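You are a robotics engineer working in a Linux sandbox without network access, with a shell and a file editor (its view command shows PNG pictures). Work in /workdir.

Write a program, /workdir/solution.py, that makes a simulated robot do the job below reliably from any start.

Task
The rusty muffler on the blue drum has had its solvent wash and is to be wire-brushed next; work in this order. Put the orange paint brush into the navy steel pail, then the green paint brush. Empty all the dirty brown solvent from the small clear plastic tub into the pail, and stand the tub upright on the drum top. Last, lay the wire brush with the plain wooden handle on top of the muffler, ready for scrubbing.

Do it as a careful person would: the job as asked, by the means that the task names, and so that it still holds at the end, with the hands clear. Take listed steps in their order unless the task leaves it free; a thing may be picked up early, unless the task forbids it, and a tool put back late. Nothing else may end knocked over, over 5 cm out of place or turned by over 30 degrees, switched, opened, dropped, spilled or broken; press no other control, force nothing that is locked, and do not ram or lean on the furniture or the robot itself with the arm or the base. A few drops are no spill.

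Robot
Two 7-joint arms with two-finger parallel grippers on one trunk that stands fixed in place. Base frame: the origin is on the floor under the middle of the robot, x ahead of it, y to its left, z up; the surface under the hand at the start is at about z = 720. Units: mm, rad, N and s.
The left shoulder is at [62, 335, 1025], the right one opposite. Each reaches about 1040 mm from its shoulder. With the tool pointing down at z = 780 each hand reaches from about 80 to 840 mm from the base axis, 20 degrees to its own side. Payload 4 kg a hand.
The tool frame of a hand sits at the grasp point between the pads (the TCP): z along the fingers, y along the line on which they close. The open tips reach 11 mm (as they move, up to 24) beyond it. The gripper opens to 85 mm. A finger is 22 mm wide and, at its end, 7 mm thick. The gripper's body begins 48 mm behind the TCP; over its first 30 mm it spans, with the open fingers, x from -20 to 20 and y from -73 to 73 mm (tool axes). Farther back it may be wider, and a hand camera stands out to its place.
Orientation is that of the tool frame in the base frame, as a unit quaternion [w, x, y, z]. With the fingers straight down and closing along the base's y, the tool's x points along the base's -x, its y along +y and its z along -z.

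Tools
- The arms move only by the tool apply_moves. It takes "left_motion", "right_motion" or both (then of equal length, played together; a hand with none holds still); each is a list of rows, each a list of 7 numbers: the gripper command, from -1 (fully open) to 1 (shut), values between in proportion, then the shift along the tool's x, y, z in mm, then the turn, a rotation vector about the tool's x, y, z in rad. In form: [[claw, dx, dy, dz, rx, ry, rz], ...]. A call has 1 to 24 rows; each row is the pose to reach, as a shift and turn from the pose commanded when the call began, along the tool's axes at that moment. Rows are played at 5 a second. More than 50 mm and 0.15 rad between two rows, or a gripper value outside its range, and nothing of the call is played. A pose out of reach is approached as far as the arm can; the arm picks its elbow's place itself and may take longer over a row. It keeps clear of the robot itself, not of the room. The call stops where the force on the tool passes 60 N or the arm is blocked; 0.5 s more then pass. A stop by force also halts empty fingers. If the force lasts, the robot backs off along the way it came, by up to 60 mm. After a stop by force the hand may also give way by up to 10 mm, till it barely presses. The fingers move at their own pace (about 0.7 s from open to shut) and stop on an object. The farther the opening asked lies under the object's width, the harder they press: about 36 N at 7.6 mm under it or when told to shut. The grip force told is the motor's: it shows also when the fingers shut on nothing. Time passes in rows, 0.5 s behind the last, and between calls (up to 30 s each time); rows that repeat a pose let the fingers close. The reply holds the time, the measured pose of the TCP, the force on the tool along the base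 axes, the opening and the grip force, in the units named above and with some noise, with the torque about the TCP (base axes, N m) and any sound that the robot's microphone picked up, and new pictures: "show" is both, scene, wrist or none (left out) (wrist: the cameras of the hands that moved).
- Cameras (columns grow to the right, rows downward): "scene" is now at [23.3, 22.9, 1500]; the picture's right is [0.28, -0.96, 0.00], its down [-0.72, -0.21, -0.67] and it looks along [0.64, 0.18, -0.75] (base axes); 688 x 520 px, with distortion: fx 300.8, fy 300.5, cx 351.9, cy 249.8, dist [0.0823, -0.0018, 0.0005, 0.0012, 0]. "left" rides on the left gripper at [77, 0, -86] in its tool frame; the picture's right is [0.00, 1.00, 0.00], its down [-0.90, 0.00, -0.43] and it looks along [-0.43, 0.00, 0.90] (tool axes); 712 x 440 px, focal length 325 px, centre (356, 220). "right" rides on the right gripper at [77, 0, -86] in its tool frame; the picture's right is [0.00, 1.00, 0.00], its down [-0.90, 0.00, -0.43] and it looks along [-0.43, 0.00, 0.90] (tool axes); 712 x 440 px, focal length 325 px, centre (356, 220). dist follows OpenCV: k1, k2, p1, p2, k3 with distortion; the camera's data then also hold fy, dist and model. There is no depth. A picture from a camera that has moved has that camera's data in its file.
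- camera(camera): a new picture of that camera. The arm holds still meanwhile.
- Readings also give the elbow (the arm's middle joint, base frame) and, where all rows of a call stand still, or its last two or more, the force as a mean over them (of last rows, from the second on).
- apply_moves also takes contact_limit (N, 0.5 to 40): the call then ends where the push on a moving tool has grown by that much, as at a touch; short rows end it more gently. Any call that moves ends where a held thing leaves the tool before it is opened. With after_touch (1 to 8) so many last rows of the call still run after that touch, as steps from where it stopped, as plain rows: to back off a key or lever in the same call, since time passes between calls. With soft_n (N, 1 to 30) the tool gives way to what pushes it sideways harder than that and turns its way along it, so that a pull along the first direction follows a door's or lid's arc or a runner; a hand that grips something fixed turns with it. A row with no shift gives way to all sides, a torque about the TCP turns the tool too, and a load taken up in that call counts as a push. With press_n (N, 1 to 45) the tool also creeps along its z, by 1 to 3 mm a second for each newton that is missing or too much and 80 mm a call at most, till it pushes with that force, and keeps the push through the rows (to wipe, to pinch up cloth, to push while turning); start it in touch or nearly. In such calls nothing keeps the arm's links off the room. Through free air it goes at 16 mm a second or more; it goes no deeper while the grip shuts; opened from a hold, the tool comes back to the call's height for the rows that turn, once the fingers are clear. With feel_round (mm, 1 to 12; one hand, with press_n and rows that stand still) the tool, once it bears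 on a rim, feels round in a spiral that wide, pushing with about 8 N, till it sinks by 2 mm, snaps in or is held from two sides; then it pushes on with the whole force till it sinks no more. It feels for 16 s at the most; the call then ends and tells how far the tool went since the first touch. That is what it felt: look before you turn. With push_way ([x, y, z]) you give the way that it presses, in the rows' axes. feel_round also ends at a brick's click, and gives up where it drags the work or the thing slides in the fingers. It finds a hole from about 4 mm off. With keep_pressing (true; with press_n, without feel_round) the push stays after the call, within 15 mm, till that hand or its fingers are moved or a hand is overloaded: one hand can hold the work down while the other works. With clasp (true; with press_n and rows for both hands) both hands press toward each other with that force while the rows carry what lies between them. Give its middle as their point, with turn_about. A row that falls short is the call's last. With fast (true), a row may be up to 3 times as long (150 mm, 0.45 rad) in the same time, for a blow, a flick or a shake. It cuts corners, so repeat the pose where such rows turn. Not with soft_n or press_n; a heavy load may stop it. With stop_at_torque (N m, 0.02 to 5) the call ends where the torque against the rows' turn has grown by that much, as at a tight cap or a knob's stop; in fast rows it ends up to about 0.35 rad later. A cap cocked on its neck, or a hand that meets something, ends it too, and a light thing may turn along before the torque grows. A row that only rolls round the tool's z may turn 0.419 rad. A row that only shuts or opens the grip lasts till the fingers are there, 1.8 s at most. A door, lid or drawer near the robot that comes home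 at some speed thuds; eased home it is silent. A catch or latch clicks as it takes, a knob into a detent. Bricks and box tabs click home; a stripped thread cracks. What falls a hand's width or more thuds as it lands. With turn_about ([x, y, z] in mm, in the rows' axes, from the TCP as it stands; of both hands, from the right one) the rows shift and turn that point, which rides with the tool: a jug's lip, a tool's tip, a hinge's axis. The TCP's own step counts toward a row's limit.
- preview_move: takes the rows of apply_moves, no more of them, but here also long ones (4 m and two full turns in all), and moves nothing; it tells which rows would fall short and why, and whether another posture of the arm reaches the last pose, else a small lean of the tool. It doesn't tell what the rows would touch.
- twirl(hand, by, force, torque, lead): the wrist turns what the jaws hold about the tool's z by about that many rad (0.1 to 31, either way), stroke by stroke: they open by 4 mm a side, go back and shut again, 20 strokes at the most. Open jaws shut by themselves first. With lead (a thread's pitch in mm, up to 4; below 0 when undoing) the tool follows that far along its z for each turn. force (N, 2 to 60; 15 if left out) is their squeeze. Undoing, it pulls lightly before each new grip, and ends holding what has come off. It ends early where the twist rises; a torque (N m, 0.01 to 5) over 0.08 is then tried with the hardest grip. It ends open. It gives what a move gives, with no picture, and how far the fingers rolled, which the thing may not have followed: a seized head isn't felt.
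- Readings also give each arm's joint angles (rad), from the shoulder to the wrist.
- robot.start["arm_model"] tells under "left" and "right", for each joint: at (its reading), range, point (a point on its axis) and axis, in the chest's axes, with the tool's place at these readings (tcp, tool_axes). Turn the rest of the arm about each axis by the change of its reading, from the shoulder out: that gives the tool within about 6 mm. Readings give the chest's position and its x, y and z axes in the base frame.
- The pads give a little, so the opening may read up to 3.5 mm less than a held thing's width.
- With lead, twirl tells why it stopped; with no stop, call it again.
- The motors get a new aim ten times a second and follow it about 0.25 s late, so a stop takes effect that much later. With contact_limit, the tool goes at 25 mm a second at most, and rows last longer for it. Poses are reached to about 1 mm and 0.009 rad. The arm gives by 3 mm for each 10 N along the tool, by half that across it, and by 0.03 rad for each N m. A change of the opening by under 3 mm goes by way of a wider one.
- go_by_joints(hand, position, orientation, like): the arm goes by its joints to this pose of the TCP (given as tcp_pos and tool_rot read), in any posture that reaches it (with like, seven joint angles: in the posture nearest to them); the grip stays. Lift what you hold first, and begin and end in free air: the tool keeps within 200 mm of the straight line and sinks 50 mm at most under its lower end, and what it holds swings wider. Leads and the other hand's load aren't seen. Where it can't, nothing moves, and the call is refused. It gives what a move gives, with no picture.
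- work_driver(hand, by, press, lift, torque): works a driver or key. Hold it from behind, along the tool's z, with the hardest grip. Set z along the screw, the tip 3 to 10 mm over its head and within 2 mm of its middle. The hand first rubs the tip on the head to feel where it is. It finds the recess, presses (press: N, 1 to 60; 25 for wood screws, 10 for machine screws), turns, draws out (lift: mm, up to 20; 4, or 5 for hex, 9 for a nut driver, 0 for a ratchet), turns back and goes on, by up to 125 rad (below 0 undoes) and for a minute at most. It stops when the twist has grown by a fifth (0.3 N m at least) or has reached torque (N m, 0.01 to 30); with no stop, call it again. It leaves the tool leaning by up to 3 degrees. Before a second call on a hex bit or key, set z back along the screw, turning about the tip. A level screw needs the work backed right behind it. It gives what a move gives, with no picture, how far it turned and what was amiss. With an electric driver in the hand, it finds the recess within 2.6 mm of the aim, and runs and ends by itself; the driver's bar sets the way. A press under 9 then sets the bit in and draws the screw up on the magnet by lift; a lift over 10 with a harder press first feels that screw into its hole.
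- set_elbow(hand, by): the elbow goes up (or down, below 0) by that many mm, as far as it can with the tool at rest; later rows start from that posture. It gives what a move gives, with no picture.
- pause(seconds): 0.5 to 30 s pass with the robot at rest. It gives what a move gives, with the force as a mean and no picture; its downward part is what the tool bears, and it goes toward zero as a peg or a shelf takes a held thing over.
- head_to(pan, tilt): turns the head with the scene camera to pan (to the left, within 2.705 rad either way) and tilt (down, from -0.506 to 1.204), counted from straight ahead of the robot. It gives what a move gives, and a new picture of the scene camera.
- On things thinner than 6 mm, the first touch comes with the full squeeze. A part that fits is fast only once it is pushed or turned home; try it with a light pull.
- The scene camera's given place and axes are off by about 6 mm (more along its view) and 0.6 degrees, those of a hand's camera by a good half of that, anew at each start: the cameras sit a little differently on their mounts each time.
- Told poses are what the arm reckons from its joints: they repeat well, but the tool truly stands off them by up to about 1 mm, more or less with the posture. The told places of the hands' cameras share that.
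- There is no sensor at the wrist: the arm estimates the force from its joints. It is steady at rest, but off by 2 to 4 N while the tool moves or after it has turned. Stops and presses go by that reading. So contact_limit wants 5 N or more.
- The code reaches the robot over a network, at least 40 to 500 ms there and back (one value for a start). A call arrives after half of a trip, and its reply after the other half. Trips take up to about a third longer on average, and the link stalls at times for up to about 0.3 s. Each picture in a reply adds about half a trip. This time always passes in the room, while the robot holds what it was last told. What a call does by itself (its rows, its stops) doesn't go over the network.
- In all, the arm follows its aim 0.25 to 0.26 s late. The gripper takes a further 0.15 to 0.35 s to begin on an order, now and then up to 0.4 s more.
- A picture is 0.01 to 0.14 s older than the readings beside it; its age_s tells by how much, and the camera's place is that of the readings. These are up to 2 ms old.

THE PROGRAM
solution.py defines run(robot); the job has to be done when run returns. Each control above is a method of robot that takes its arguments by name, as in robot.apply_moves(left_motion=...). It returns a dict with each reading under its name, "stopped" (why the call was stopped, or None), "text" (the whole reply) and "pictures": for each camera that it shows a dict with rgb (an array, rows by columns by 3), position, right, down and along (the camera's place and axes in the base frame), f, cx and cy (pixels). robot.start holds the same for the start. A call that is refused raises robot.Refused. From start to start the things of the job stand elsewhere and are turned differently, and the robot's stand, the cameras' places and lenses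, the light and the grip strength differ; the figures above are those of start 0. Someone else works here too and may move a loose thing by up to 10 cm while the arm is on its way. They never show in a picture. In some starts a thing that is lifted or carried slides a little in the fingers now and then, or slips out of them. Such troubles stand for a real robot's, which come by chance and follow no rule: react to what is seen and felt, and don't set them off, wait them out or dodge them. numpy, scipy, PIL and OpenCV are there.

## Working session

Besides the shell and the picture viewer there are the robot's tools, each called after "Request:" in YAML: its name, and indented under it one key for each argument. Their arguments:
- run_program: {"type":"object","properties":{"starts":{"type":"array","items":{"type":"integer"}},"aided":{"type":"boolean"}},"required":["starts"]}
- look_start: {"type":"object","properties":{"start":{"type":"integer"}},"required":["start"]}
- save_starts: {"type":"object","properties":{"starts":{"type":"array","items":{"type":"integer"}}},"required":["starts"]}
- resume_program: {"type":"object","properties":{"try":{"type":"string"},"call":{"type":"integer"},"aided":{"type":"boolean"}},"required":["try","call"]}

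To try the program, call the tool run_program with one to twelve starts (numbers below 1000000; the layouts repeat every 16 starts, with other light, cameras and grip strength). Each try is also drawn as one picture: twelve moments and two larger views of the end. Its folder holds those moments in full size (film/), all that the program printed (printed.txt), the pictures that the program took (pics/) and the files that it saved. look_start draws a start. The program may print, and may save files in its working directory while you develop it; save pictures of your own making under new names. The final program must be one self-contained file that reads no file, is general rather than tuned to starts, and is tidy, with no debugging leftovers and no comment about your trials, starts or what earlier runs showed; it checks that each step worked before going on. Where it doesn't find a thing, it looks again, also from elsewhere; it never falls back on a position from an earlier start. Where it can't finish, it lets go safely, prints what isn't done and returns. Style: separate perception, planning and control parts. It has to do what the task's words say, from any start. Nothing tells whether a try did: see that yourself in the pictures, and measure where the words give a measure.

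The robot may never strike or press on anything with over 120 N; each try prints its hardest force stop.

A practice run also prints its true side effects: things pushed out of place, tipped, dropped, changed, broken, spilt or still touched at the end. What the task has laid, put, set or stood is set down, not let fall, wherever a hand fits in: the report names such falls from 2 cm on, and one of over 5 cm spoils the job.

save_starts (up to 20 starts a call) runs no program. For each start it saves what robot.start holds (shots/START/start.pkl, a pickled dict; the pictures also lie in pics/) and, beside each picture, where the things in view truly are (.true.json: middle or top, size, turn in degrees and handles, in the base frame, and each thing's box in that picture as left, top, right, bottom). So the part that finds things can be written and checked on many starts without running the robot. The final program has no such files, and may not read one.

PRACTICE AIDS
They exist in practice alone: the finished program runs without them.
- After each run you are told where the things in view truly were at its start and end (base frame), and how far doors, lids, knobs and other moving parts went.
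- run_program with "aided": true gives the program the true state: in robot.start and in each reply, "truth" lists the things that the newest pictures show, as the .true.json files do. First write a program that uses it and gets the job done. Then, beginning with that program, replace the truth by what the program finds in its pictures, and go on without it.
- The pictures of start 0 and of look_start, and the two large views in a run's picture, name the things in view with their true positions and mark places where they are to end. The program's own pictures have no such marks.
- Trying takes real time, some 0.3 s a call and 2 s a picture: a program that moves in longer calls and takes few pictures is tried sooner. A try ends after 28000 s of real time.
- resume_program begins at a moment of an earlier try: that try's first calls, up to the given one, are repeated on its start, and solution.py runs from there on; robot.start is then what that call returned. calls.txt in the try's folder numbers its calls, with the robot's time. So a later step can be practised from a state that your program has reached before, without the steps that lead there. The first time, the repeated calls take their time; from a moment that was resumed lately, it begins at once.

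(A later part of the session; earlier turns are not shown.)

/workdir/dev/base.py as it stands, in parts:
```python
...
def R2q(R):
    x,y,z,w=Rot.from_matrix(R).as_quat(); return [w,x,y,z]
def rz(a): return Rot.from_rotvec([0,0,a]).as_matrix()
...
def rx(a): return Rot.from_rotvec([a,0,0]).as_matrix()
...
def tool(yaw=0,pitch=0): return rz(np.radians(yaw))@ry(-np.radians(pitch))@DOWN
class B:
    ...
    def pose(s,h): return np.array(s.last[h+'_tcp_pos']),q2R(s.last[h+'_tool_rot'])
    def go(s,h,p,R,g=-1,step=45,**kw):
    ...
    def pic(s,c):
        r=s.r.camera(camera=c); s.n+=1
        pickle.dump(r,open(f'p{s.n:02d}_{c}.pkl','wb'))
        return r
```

View /workdir/runs/002_start0/film.png

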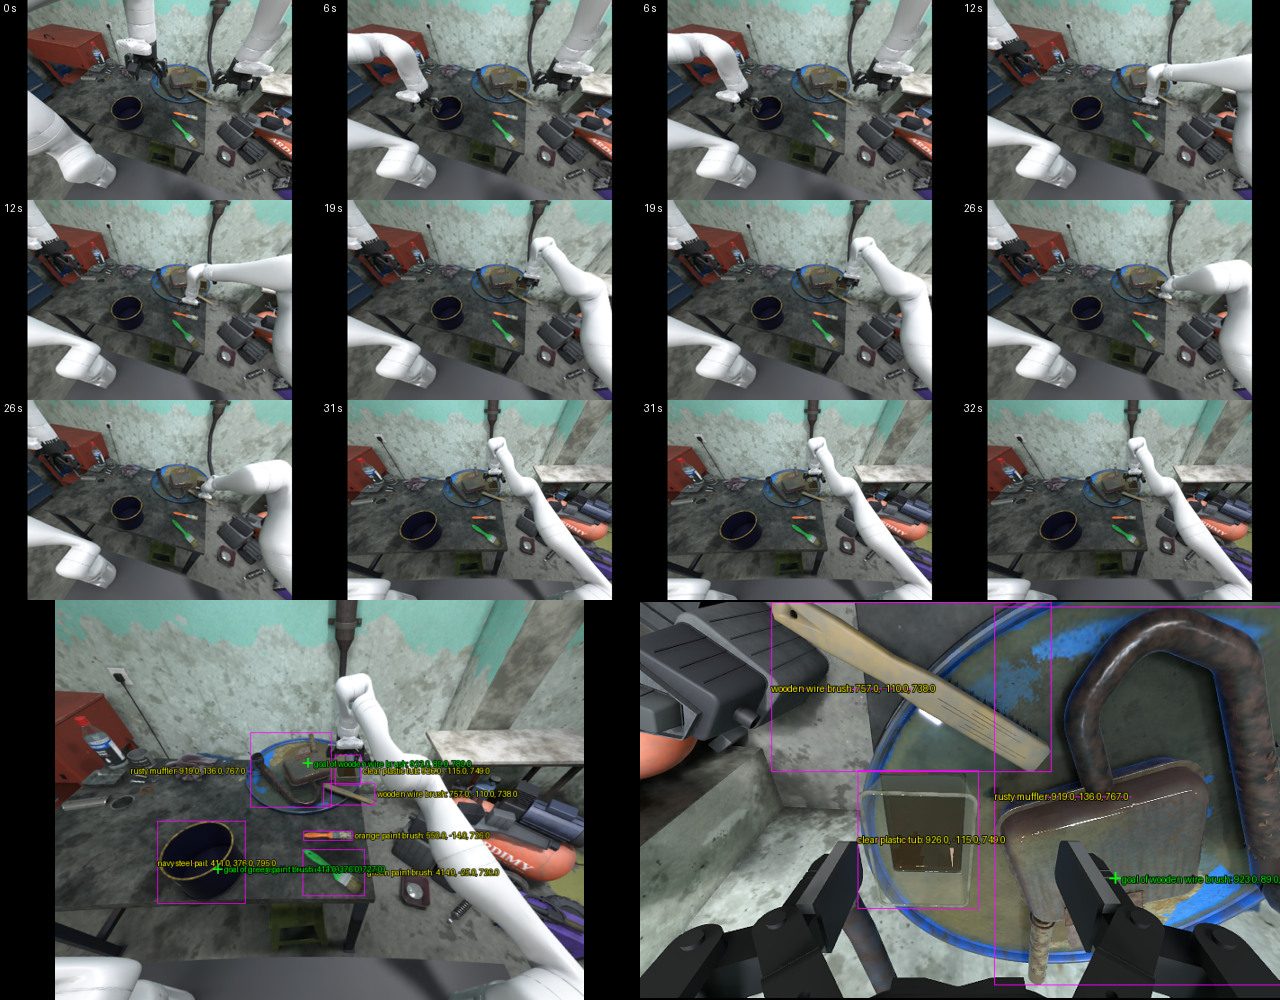

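```bash
cd /workdir && cat > dev/mont.py <<'E'
import sys
from PIL import Image, ImageDraw
out=sys.argv[1]; cols=int(sys.argv[2]); sc=float(sys.argv[3]); fs=sys.argv[4:]
ims=[Image.open(f).convert('RGB') for f in fs]
w=int(max(i.width for i in ims)*sc);h=int(max(i.height for i in ims)*sc)
rows=(len(ims)+cols-1)//cols
M=Image.new('RGB',(w*cols,h*rows))
for k,i in enumerate(ims):
    j=i.resize((int(i.width*sc),int(i.height*sc)),Image.LANCZOS)
    ImageDraw.Draw(j).text((3,3),'/'.join(fs[k].split('/')[-3:]),fill=(255,255,0))
    M.paste(j,((k%cols)*w,(k//cols)*h))
M.save(out)
E
P=runs/002_start0/pics; python3 dev/mont.py dev/a.png 2 1.2 $P/002_left.png $P/005_left.png $P/008_right.png $P/011_right.png;  python3 dev/mont.py dev/b.png 2 1.2 $P/013_right.png $P/015_right.png $P/019_right.png $P/021_right.png $P/024_right.png $P/027_right.png
```

```text
(no output)
```

View /workdir/dev/a.png

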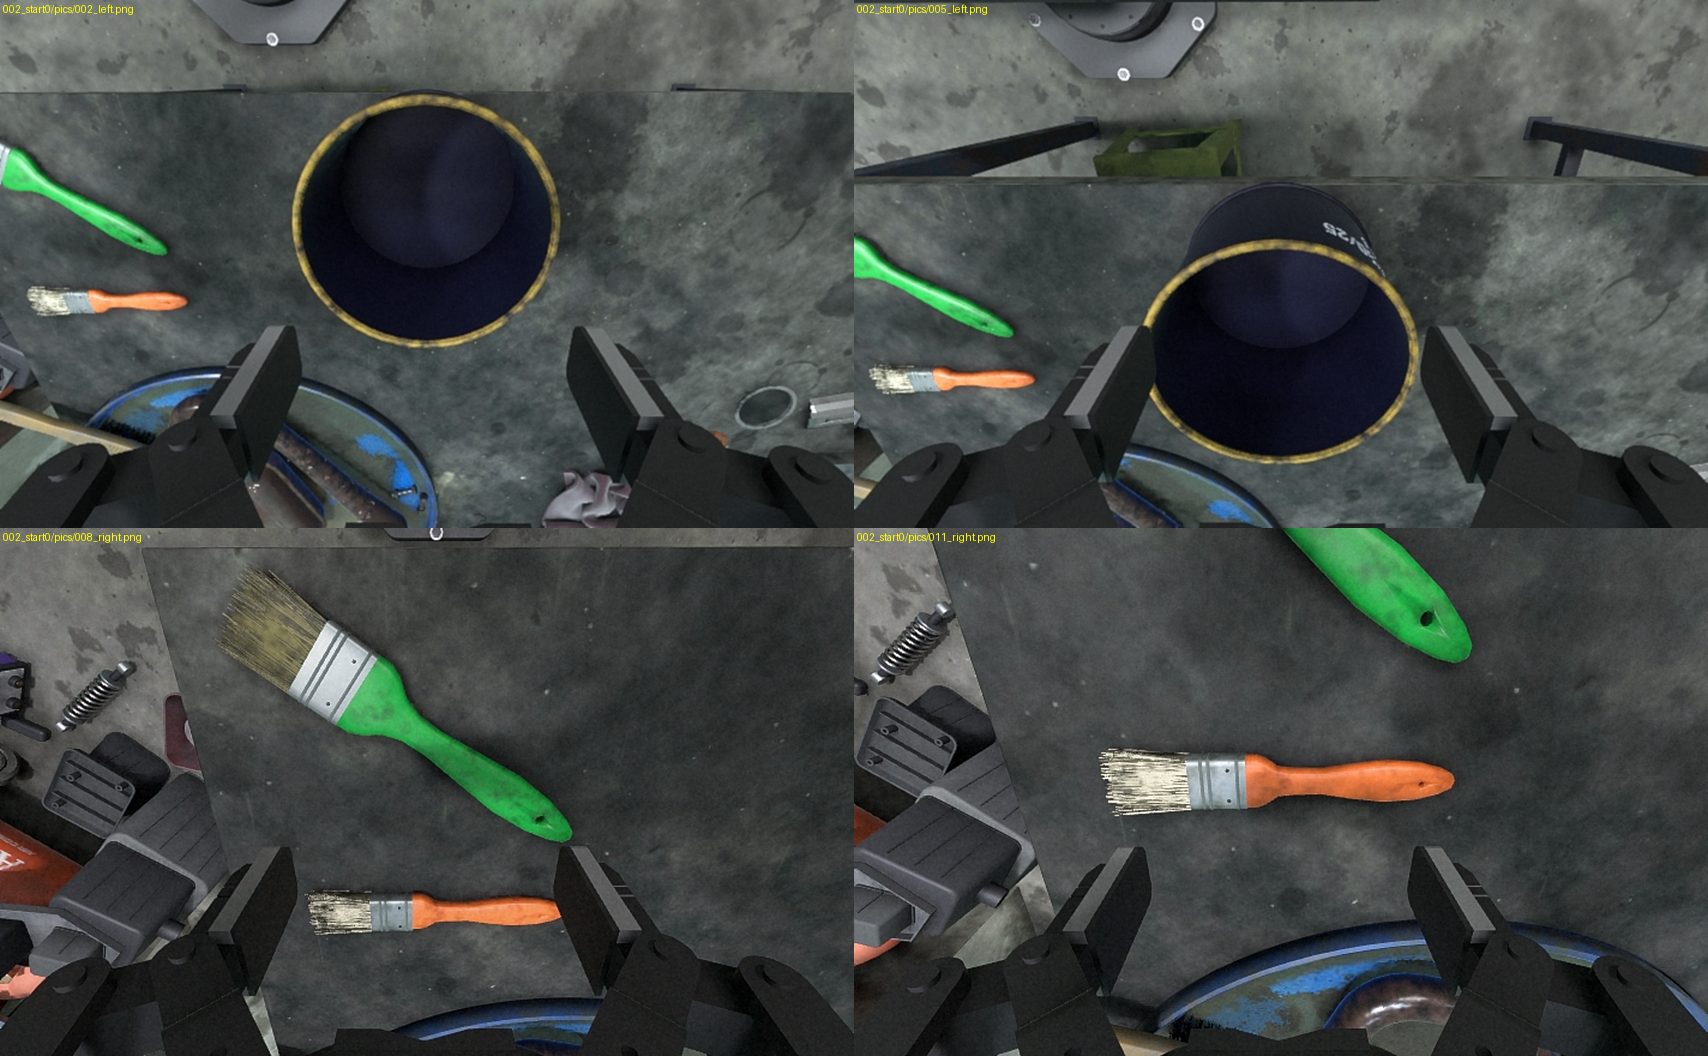

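View /workdir/dev/b.png

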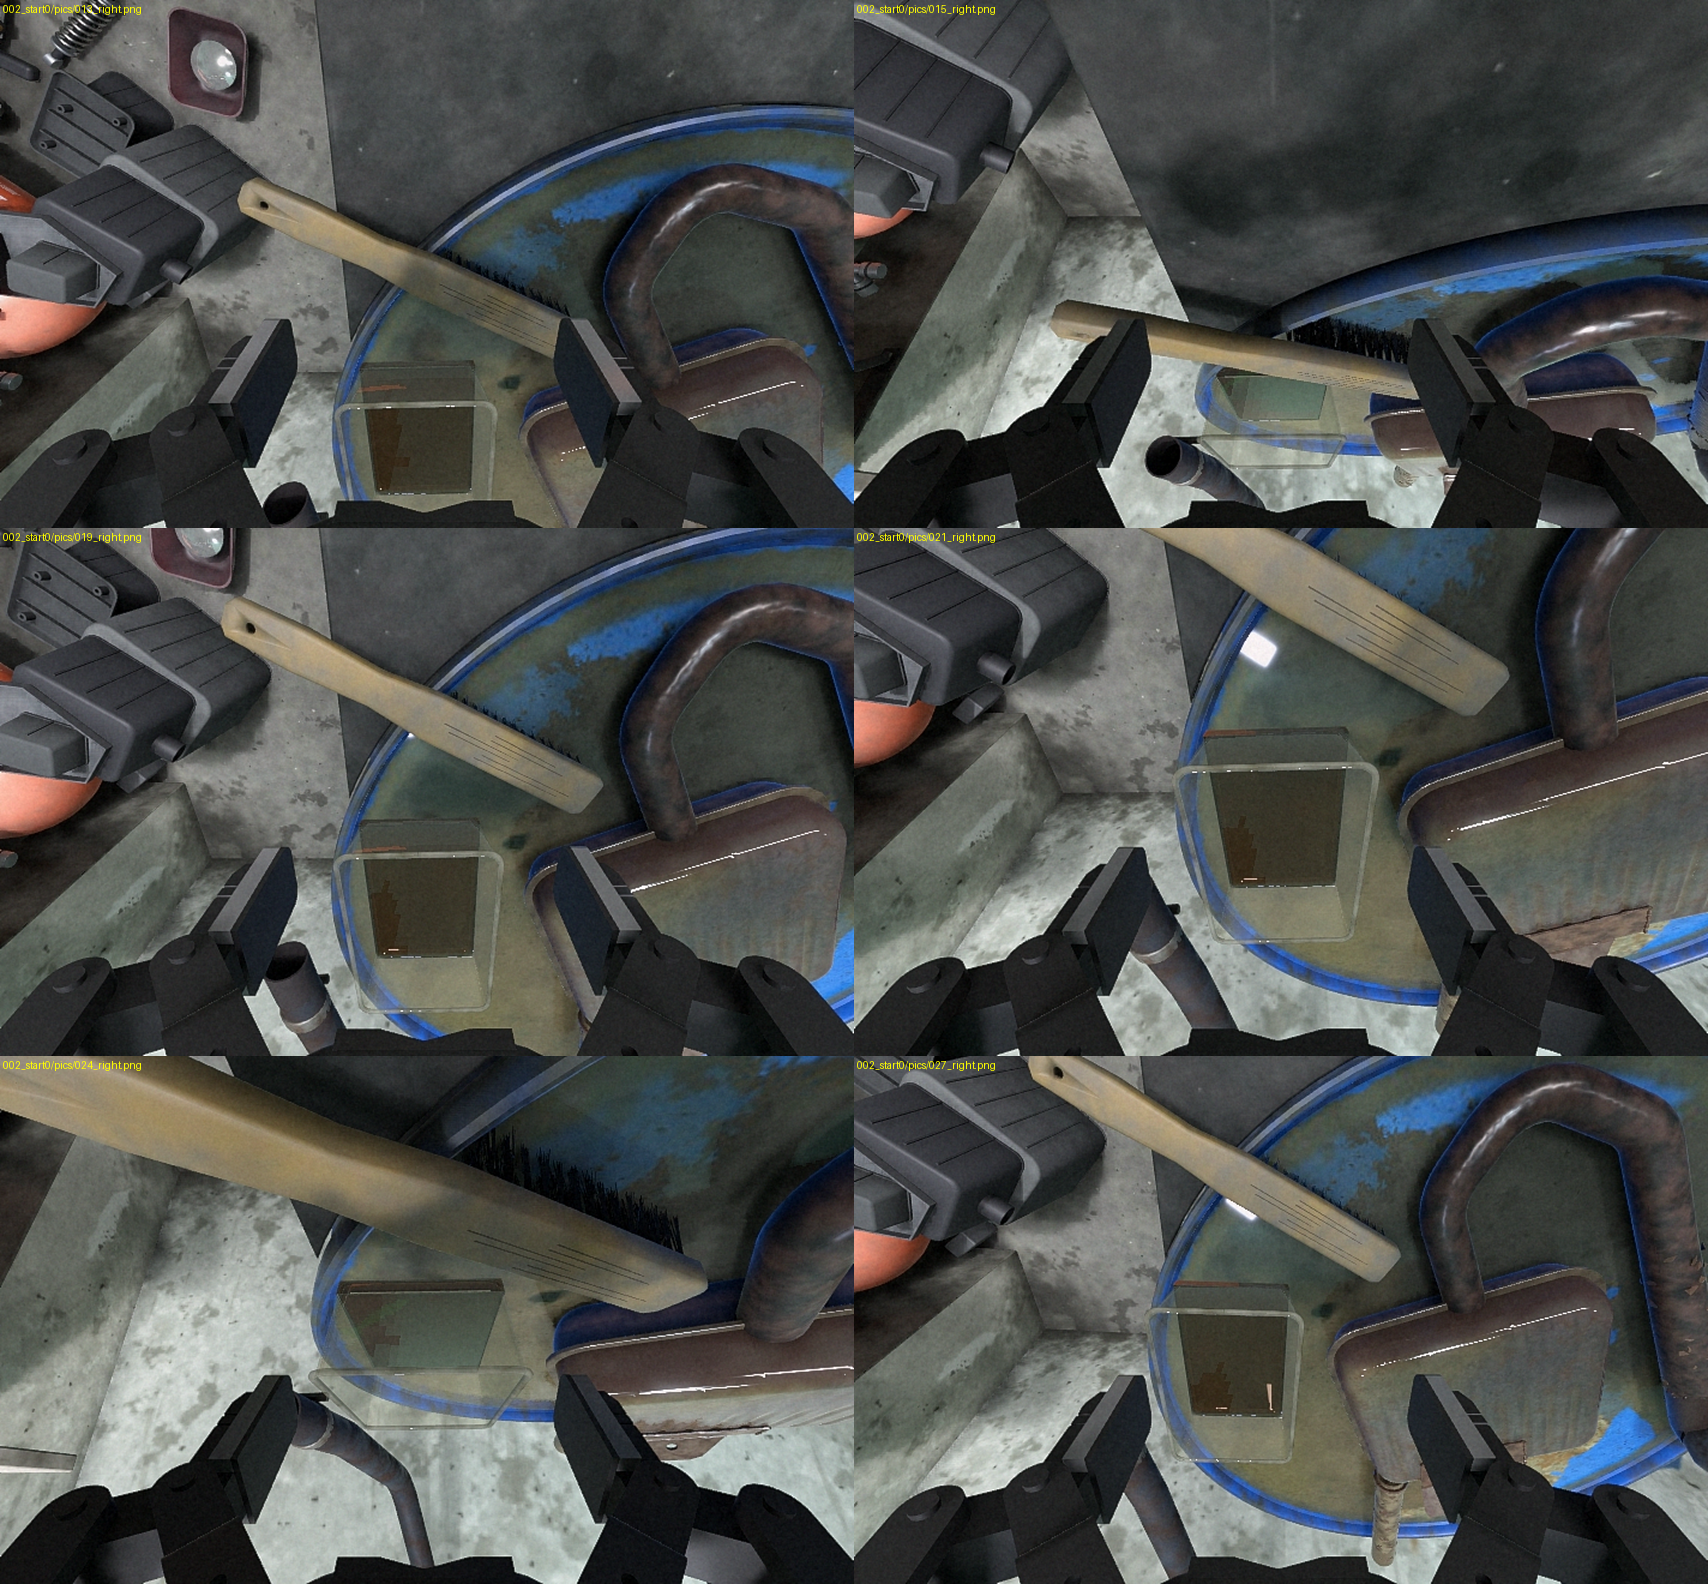

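```bash
cd /workdir && cat > dev/cam.py <<'E'
import json,numpy as np,cv2
from PIL import Image
def load(p):
    d=json.load(open(p[:-4]+'.json')); d={k:(np.array(v) if isinstance(v,list) else v) for k,v in d.items()}
    d['rgb']=np.array(Image.open(p).convert('RGB')); return d
def proj(c,P):
    P=np.atleast_2d(P)-c['position']; z=P@c['along']; x=P@c['right']/z; y=P@c['down']/z
    if 'dist' in c:
        k1,k2,p1,p2,k3=c['dist']; r=x*x+y*y; s=1+k1*r+k2*r*r+k3*r**3
        x,y=x*s+2*p1*x*y+p2*(r+2*x*x),y*s+p1*(r+2*y*y)+2*p2*x*y
    return np.c_[c['cx']+c['f']*x,c['cy']+c.get('fy',c['f'])*y]
def ray(c,u,v):
    d=c['along']+c['right']*(u-c['cx'])/c['f']+c['down']*(v-c['cy'])/c['f']; return d/np.linalg.norm(d)
def onz(c,u,v,z):
    d=ray(c,u,v); return c['position']+d*(z-c['position'][2])/d[2]
def tri(obs):
    A=np.zeros((3,3));b=np.zeros(3)
    for c,u,v in obs:
        d=ray(c,u,v);M=np.eye(3)-np.outer(d,d);A+=M;b+=M@c['position']
    p=np.linalg.solve(A,b); return p,[np.round(proj(c,p)[0]-[u,v],1) for c,u,v in obs]
def ortho(c,x0,x1,y0,y1,z,res=1.):
    xs=np.arange(x1,x0,-res);ys=np.arange(y1,y0,-res)
    X,Y=np.meshgrid(xs,ys,indexing='ij');uv=proj(c,np.c_[X.ravel(),Y.ravel(),np.full(X.size,z)]).astype(np.float32)
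    return cv2.remap(c['rgb'],uv[:,0].reshape(X.shape),uv[:,1].reshape(X.shape),cv2.INTER_CUBIC)
E
cat > dev/crop.py <<'E'
import sys
from PIL import Image, ImageDraw
# crop.py out scale  file x0 y0 x1 y1 ...
out=sys.argv[1]; sc=float(sys.argv[2]); a=sys.argv[3:]
ims=[]
while a:
    f=a[0]; b=list(map(int,a[1:5])); a=a[5:]
    i=Image.open(f).convert('RGB').crop(b); i=i.resize((int(i.width*sc),int(i.height*sc)),Image.BICUBIC)
    d=ImageDraw.Draw(i)
    for x in range((b[0]+19)//20*20,b[2],20): d.line([((x-b[0]+.5)*sc,0),((x-b[0]+.5)*sc,6)],fill='yellow'); d.text(((x-b[0])*sc-8,8),str(x),fill='yellow')
    for y in range((b[1]+19)//20*20,b[3],20): d.line([(0,(y-b[1]+.5)*sc),(6,(y-b[1]+.5)*sc)],fill='yellow'); d.text((8,(y-b[1])*sc-4),str(y),fill='yellow')
    ims.append(i)
M=Image.new('RGB',(sum(i.width for i in ims),max(i.height for i in ims)));x=0
for i in ims: M.paste(i,(x,0));x+=i.width
M.save(out)
E
P=runs/002_start0/pics; python3 dev/crop.py dev/a.png 3.5 $P/021_right.png 255 150 455 360 $P/024_right.png 245 160 455 330
```

```text
(no output)
```

View /workdir/dev/a.png

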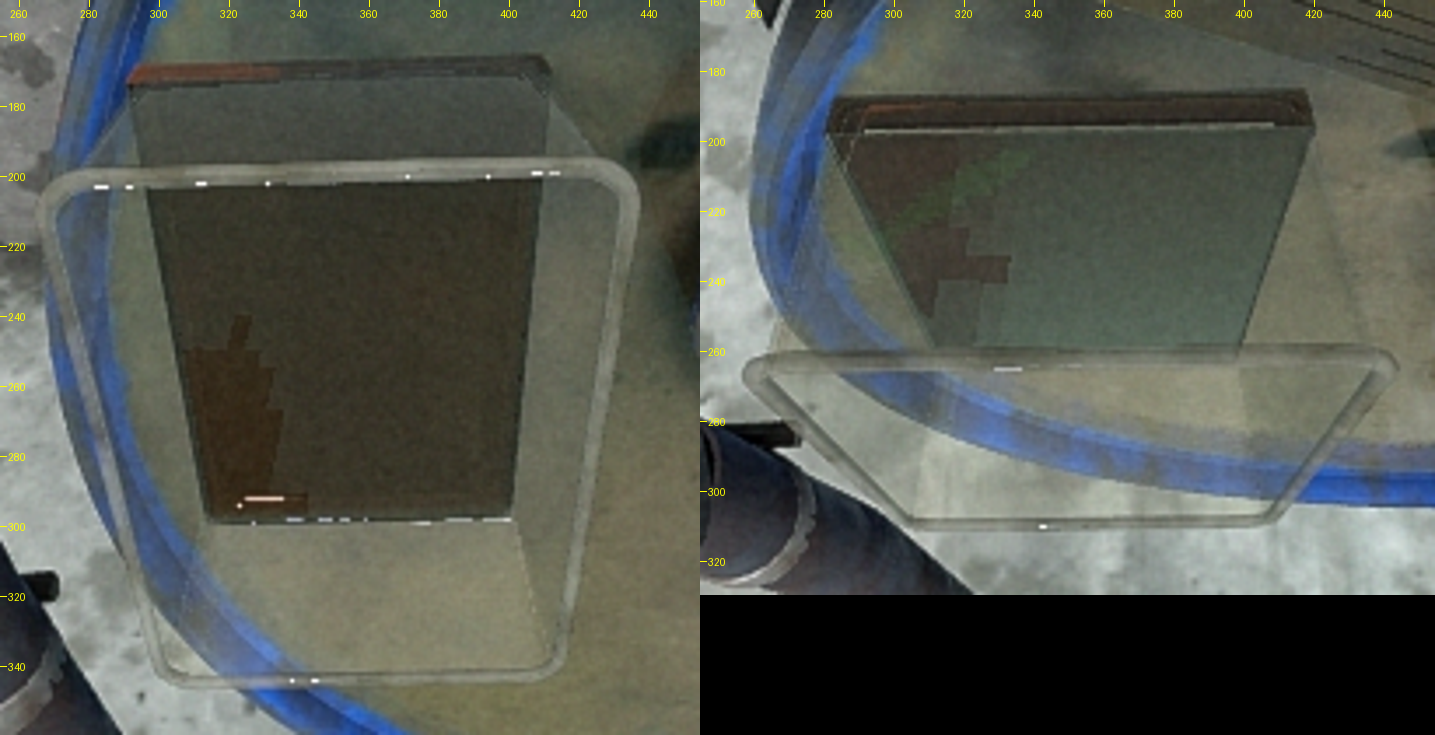

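```bash
cd /workdir && cat > dev/t1.py <<'E'
from cam import *
P='runs/002_start0/pics/'
a=load(P+'021_right.png');b=load(P+'024_right.png')
np.set_printoptions(precision=1,suppress=True)
print('liq top',tri([(a,291,174),(b,280,198)]),tri([(a,412,171),(b,420.5,196)]))
print('liq bot',tri([(a,293,168),(b,282,187)]),tri([(a,409.5,165),(b,418,184.5)]))
for z in (730,732,734): print(z,[onz(a,u,v,z) for u,v in [(291,174),(412,171),(401,298.5),(313,300)]])
print('rim',[onz(a,u,v,776) for u,v in [(350,195),(350,202),(350,345),(350,342),(266,210),(437,207),(432,207),(298,335),(416,335)]])
l=load(P+'002_left.png')
print('pail rim',[onz(l,u/1.2,v/1.2,868) for u,v in [(292,222),(301,222),(551,222),(560,222)]])
print('pail bottom',[onz(l,u/1.2,v/1.2,724) for u,v in [(342,190),(514,190),(428,268)]])
g=load(P+'008_right.png');o=load(P+'011_right.png')
def strip(c,cen,yaw,z,L=280,W=70,res=.25):
    d=np.array([np.cos(np.radians(yaw)),np.sin(np.radians(yaw)),0]);n=np.array([-d[1],d[0],0])
    s=np.arange(-L/2,L/2,res);t=np.arange(W/2,-W/2,-res);S,T=np.meshgrid(s,t)
    uv=proj(c,np.array([*cen,z])+S.reshape(-1,1)*d+T.reshape(-1,1)*n).astype(np.float32)
    im=cv2.remap(c['rgb'],uv[:,0].reshape(S.shape),uv[:,1].reshape(S.shape),cv2.INTER_CUBIC)
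    for k in range(-140,141,10):
        x=int((k+L/2)/res);cv2.line(im,(x,0),(x,8),(255,255,0));
        if k%20==0: cv2.putText(im,str(k),(x-10,22),0,.4,(255,255,0))
    for k in range(-30,31,10):
        y=int((W/2-k)/res);cv2.line(im,(0,y),(12 if k else 30,y),(255,255,0))
    return im
w=load(P+'019_right.png')
Image.fromarray(np.vstack([strip(g,(414,-25),-126,728),strip(o,(550,-14),-90,728),strip(w,(757,-110),62,755)])).save('dev/a.png')
E
python3 dev/t1.py
cat > dev/kin.py <<'E'
import numpy as np,pickle
from base import *
class Arm:
    def __init__(s,start,h):
        m=start['arm_model'][h];c=np.array(start['chest position']);A=np.array(start['chest axes']).T
        s.q0=np.array(m['at']);s.lim=np.array(m['range']);s.pt=c+np.array(m['point'])@A.T
        s.ax=np.array(m['axis'])@A.T;s.ax/=np.linalg.norm(s.ax,axis=1)[:,None]
        s.tcp=c+A@m['tcp'];s.R=A@np.array(m['tool_axes']).T
    def fk(s,q):
        R=np.eye(3);t=np.zeros(3);P=[];W=[]
        for i in range(7):
            P.append(R@s.pt[i]+t);W.append(R@s.ax[i])
            Ri=Rot.from_rotvec(s.ax[i]*(q[i]-s.q0[i])).as_matrix()
            t=t+R@(s.pt[i]-Ri@s.pt[i]);R=R@Ri
        return R@s.tcp+t,R@s.R,np.array(P),np.array(W)
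if __name__=='__main__':
    np.set_printoptions(precision=3,suppress=True)
    st=pickle.load(open('shots/0/start.pkl','rb'))
    for h in('left','right'):
        a=Arm(st,h);print(a.fk(np.zeros(7)))
    a=Arm(st,'right');print(a.fk([0.471, 0.948, 0.157, 1.419, 0.799, 0.185, 1.977])[:2],a.fk([0.403, 0.646, -0.469, 1.677, 0.356, 0.906, 2.128])[:2])
E
python3 dev/kin.py
```

```text
liq top (array([ 848.9, -163.6,  728.3]), [array([0.2, 0. ]), array([-0.3, -0. ])]) (array([846.8, -73.9, 728.1]), [array([ 0.1, -0. ]), array([-0.2, -0. ])])
liq bot (array([ 848.3, -163. ,  720.6]), [array([0.4, 0.1]), array([-0.6, -0. ])]) (array([846.4, -74.8, 719.9]), [array([-0., -0.]), array([-0.1, -0. ])])
730 [array([ 847.9, -163.4,  730. ]), array([845.7, -74.3, 730. ]), array([995.3, -70. , 730. ]), array([ 997.6, -160.2,  730. ])]
732 [array([ 846.7, -162.9,  732. ]), array([844.5, -74.7, 732. ]), array([992.7, -70.4, 732. ]), array([ 994.9, -159.8,  732. ])]
734 [array([ 845.5, -162.4,  734. ]), array([843.3, -75.1, 734. ]), array([990.1, -70.8, 734. ]), array([ 992.3, -159.4,  734. ])]
rim [array([ 835.1, -118.9,  776. ]), array([ 840.3, -119. ,  776. ]), array([1004.3, -121.6,  776. ]), array([ 999.2, -121.5,  776. ]), array([ 846.3, -171.6,  776. ]), array([844.3, -65.1, 776. ]), array([844.3, -68.2, 776. ]), array([ 987.4, -168. ,  776. ]), array([987.6, -62. , 776. ])]
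pail rim [array([398. , 281.3, 868. ]), array([398. , 287.9, 868. ]), array([398.1, 469.3, 868. ]), array([398.1, 475.8, 868. ])]
pail bottom [array([412.3, 287.5, 724. ]), array([412.4, 472.4, 724. ]), array([505.7, 380. , 724. ])]
(array([  59.971,  328.834, 2069.365]), array([[-1., -0., -0.],
       [ 0., -1.,  0.],
       [-0.,  0.,  1.]]), array([[  60.166,  330.088,  896.4  ],
       [  60.125,  335.454, 1024.8  ],
       [  60.164,  341.873, 1235.177],
       [  60.154,  335.484, 1445.536],
       [  60.142,  329.048, 1653.987],
       [  60.118,  328.92 , 1759.865],
       [  60.022,  328.773, 1927.265]]), array([[ 0.,  0., -1.],
       [ 0.,  1.,  0.],
       [ 0.,  0.,  1.],
       [ 0.,  1., -0.],
       [-0.,  0.,  1.],
       [ 0.,  1., -0.],
       [-0.,  0.,  1.]]))
(array([  59.886, -328.46 , 2069.388]), array([[-1., -0.,  0.],
       [ 0., -1.,  0.],
       [ 0.,  0.,  1.]]), array([[  60.034, -329.912,  896.4  ],
       [  60.059, -335.335, 1024.8  ],
       [  60.049, -341.677, 1235.171],
       [  60.037, -335.248, 1445.532],
       [  60.045, -328.897, 1653.936],
       [  59.969, -328.706, 1759.888],
       [  59.942, -328.53 , 1927.388]]), array([[ 0.,  0.,  1.],
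       [ 0.,  1.,  0.],
       [ 0.,  0., -1.],
       [ 0.,  1., -0.],
       [ 0., -0., -1.],
       [ 0.,  1., -0.],
       [-0., -0., -1.]]))
(array([ 780.069, -115.702,  809.87 ]), array([[-0.766, -0.005,  0.643],
       [-0.   ,  1.   ,  0.007],
       [-0.643,  0.006, -0.766]])) (array([419.753, -24.066, 860.338]), array([[-1.   ,  0.   ,  0.   ],
       [ 0.   ,  1.   , -0.003],
       [-0.   , -0.003, -1.   ]]))
```

View /workdir/dev/a.png

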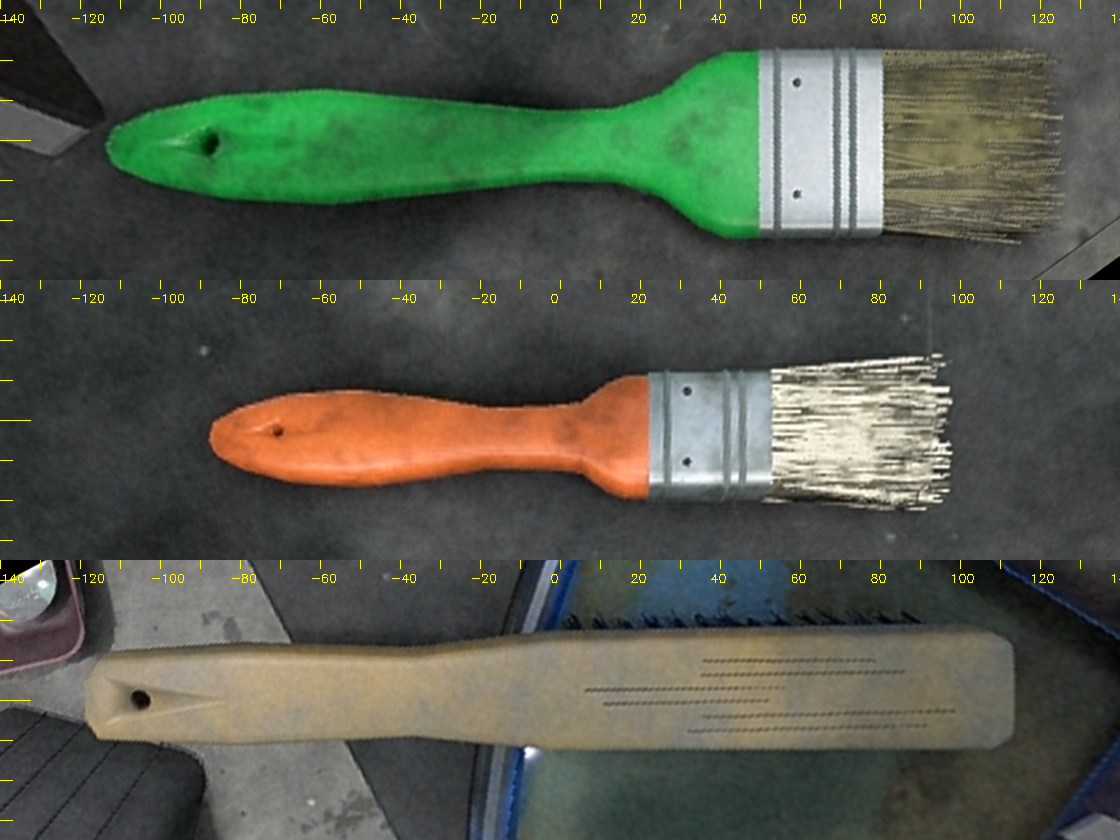

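```bash
cd /workdir && cat >> dev/base.py <<'E'
    def path(s,h,poses,g=-1,**kw):
        poses=list(poses)
        while poses:
            p0,R0=s.pose(h); chunk,poses=poses[:24],poses[24:]
            rows=[[g,*(R0.T@(np.array(p)-p0)),*Rot.from_matrix(R0.T@R).as_rotvec()] for p,R in chunk]
            s.last=s.r.apply_moves(**{h+'_motion':[[float(x) for x in r] for r in rows]},**kw)
            p,R=s.pose(h)
            print('path',h,np.round(p-chunk[-1][0],1),round(Rot.from_matrix(R.T@chunk[-1][1]).magnitude(),3),s.last['stopped'],s.last[h+'_joint angles'],s.last[h+'_ft_force'],s.last[h+'_opening'],s.last['time'])
            if s.last['stopped']: break
    def smooth(s,h,p,R,g=-1,step=30,rstep=.09,**kw):
        p0,R0=s.pose(h);w=Rot.from_matrix(R0.T@R).as_rotvec();p=np.array(p,float)
        n=int(max(2,np.ceil(np.linalg.norm(p-p0)/step),np.ceil(np.linalg.norm(w)/rstep)))
        t=np.arange(1,n+1)/n;t=t*t*(3-2*t)
        s.path(h,[(p0+(p-p0)*k,R0@Rot.from_rotvec(w*k).as_matrix()) for k in t],g,**kw)
    def grip(s,h,g,n=3):
        s.last=s.r.apply_moves(**{h+'_motion':[[g,0,0,0,0,0,0]]*n}); print('grip',s.last[h+'_opening'],s.last[h+'_finger_force'],s.last[h+'_ft_force'],s.last[h+'_ft_torque'],s.last['stopped'],s.last.get('sound'))
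    def joints(s,h,p,R,**kw):
        s.last=s.r.go_by_joints(hand=h,position=[float(x) for x in p],orientation=[float(x) for x in R2q(R)],**kw)
        print('joints',s.last[h+'_tcp_pos'],s.last[h+'_joint angles'],s.last['time'],s.last['stopped'])
    def truth(s,name):
        for t in s.last.get('truth',[]):
            if name in t['name']: print('  truth',t); return t
    def weigh(s,h):
        s.last=s.r.pause(seconds=1.0);print('weigh',s.last[h+'_ft_force'],s.last[h+'_ft_torque'],[ (k,v) for k,v in s.last.items() if 'mean' in k])
def up(yaw=0,pitch=0): return tool(yaw,pitch)@rz(np.pi)
def claw(w): return 1-2*w/85.
E
cat dev/base.py > solution.py; cat >> solution.py <<'E'
def run(robot):
    b=B(robot);h='right'
    b.go('left',[330,600,1200],tool())
    b.joints(h,[700,-120,1000],up(0,35)); b.pic(h)
    b.go(h,[850,0,960],up(20,50)); b.pic(h)
    b.go(h,[900,70,900],up(25,55)); b.pic(h)
    b.go(h,[820,-120,860],up(40,70)); b.pic(h)
    b.go(h,[880,-120,880],up(0,45)); b.pic(h)
    t=b.truth('tub')
    c=np.array(t['centre']);T=rz(np.radians(t['yaw']+90))
    R=T@rx(np.radians(5))@up(0,45)
    p=np.array([c[0],c[1],778-13])+T@[5,-49,0]
    b.go(h,p-R[:,2]*70,R,g=claw(40)); b.pic(h)
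    b.smooth(h,p,R,g=claw(40),contact_limit=8); b.pic(h); b.weigh(h)
    b.grip(h,claw(15));b.truth('tub')
    b.grip(h,1,5);b.truth('tub'); b.pic(h); b.weigh(h)
    b.smooth(h,p+[-20,0,90],R,g=1,step=10);b.truth('tub'); b.pic(h); b.weigh(h)
    print(b.last['text'])
    b.pic('scene')
E
```

```text
(no output)
```

Request:
run_program:
  starts: [0]
  aided: true

```text
start 0: the program ran to its end; ended at 42 s after 24 calls; force stops 0; side effects: tub is still touched; picture: runs/003_start0/film.png
truly, at the start (base frame, mm): orange paint brush middle [550.0, -14.0, 726.0], turned -90.0 degrees; navy steel pail middle [411.0, 376.0, 795.0], turned -142.0 degrees; green paint brush middle [414.0, -25.0, 726.0], turned -126.0 degrees; clear plastic tub middle [926.0, -115.0, 749.0], turned -89.0 degrees; wooden wire brush middle [757.0, -110.0, 738.0], turned 62.0 degrees; rusty muffler middle [919.0, 136.0, 767.0], turned -66.0 degrees
truly, at the end (base frame, mm): orange paint brush middle [550.0, -14.0, 726.0], turned -90.0 degrees; navy steel pail middle [411.0, 376.0, 795.0], turned -142.0 degrees; green paint brush middle [414.0, -25.0, 726.0], turned -126.0 degrees; clear plastic tub middle [906.0, -114.0, 836.0], turned -89.0 degrees; wooden wire brush middle [757.0, -110.0, 738.0], turned 62.0 degrees; rusty muffler middle [919.0, 136.0, 767.0], turned -66.0 degrees
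7, -0.086, -0.208, 1.438] [-0.5, 2.2, 5.5] 85.2
go right [ 880 -120  880] -> [880.4, -121.7, 881.1] None [0.101, 1.096, -0.583, 1.018, -1.812, -0.642, 2.002] [-3.1, 1.0, 6.4] 85.2
  truth {'name': 'clear plastic tub', 'centre': [926.0, -115.0, 749.0], 'size': [106.0, 169.0, 58.0], 'yaw': -89.0, 'tilt': 0, 'foot_top_z': [720.0, 778.0]}
go right [ 882. -169.  814.] -> [882.5, -169.0, 813.9] None [0.002, 1.143, -0.501, 1.141, -1.662, -0.394, 1.806] [-3.1, 0.8, 6.8] 40.0
path right [0.6 0.7 0. ] 0.002 None [0.019, 1.349, -0.604, 0.836, -1.778, -0.454, 2.084] [0.4, 0.3, -0.8] 40.0 29.4
weigh [0.9, 0.7, -0.9] [-0.02, -0.11, -0.24] [('left_mean force', [1.02, -1.11, -0.72]), ('right_mean force', [0.86, 0.93, -0.66])]
grip 14.8 0.1 [1.0, 0.4, -0.7] [0.04, -0.04, -0.23] None None
  truth {'name': 'clear plastic tub', 'centre': [926.0, -115.0, 749.0], 'size': [106.0, 169.0, 58.0], 'yaw': -89.0, 'tilt': 0, 'foot_top_z': [720.0, 778.0]}
grip 3.2 30.8 [0.6, -0.7, 2.3] [0.45, -0.11, 0.0] None None
  truth {'name': 'clear plastic tub', 'centre': [926.0, -113.0, 750.0], 'size': [106.0, 169.0, 58.0], 'yaw': -89.0, 'tilt': 1, 'foot_top_z': [720.0, 779.0]}
weigh [0.9, -1.1, 2.5] [0.45, -0.08, 0.08] [('left_mean force', [0.16, -1.83, -1.0]), ('right_mean force', [1.14, -1.03, 2.44])]
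path right [ 0.6  0.6 -0.5] 0.011 None [-0.019, 1.189, -0.679, 0.944, -1.834, -0.562, 2.136] [2.0, -0.5, -2.8] 2.8 40.1
  truth {'name': 'clear plastic tub', 'centre': [906.0, -114.0, 836.0], 'size': [106.0, 169.0, 58.0], 'yaw': -89.0, 'tilt': 2, 'foot_top_z': [804.0, 868.0]}
weigh [1.8, 0.1, -2.9] [0.22, -0.07, -0.06] [('left_mean force', [-1.78, 0.3, 0.13]), ('right_mean force', [1.82, 0.0, -2.81])]
time: 42.0
left_tcp_pos: [331.3, 557.4, 1200.1]
left_tool_rot: [0.0, 0.0, 1.0, 0.0]
left_ft_force: [-1.7, 0.0, 0.3]
left_mean force: [-1.78, 0.3, 0.13]
left_ft_torque: [-0.1, -0.2, -0.02]
left_opening: 85.2
left_finger_force: 0.0
left_joint angles: [1.518, -0.661, 1.166, 1.271, 0.693, 2.054, 3.065]
left_elbow: [55.9, 584.1, 1360.2]
right_tcp_pos: [912.4, -163.2, 854.4]
right_tool_rot: [-0.04, 0.925, -0.007, 0.379]
right_ft_force: [1.8, 0.1, -2.9]
right_mean force: [1.82, 0.0, -2.81]
right_ft_torque: [0.22, -0.07, -0.06]
right_opening: 2.8
right_finger_force: 30.4
right_joint angles: [-0.019, 1.189, -0.679, 0.944, -1.834, -0.56, 2.136]
right_elbow: [449.1, -344.0, 1184.9]
chest position: [0.1, 0.1, 1024.8]
chest axes: [[1.0, 0.0, 0.0], [0.0, 1.0, 0.0], [0.0, 0.0, 1.0]]
head pan, tilt: [0.281, 0.841]
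```

```bash
cd /workdir && head -6 runs/003_start0/printed.txt; P=runs/003_start0/pics; ls $P/*.png | tr '\n' ' '; python3 dev/mont.py dev/a.png 2 1 $(ls $P/*_right.png | tail -n +3 | sed -n '1p;2p;3p;4p;6p;8p')
```

```text
go left [ 330  600 1200] -> [331.5, 557.9, 1199.6] None [1.52, -0.663, 1.169, 1.271, 0.691, 2.054, 3.065] [-0.5, -0.8, -0.5] 85.2
joints [699.8, -120.1, 1000.1] [1.018, 0.745, 1.1, 1.468, -0.784, 0.737, 0.19] 11.1 None
go right [850   0 960] -> [849.7, -0.5, 959.9] None [0.707, 0.972, 0.689, 1.091, -1.065, 0.459, 0.618] [-2.4, 0.2, 4.2] 85.2
go right [900  70 900] -> [900.3, 70.8, 900.6] None [0.634, 1.189, 0.569, 0.817, -1.126, 0.349, 0.672] [-1.4, -0.9, 4.4] 85.2
go right [ 820 -120  860] -> [821.4, -119.9, 859.4] None [-0.51, 1.47, -1.187, 1.477, -0.086, -0.208, 1.438] [-0.5, 2.2, 5.5] 85.2
go right [ 880 -120  880] -> [880.4, -121.7, 881.1] None [0.101, 1.096, -0.583, 1.018, -1.812, -0.642, 2.002] [-3.1, 1.0, 6.4] 85.2
runs/003_start0/pics/000_left.png runs/003_start0/pics/000_right.png runs/003_start0/pics/000_scene.png runs/003_start0/pics/004_right.png runs/003_start0/pics/006_right.png runs/003_start0/pics/008_right.png runs/003_start0/pics/011_right.png runs/003_start0/pics/013_right.png runs/003_start0/pics/016_right.png runs/003_start0/pics/018_right.png runs/003_start0/pics/023_right.png runs/003_start0/pics/027_right.png runs/003_start0/pics/029_scene.png 
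```

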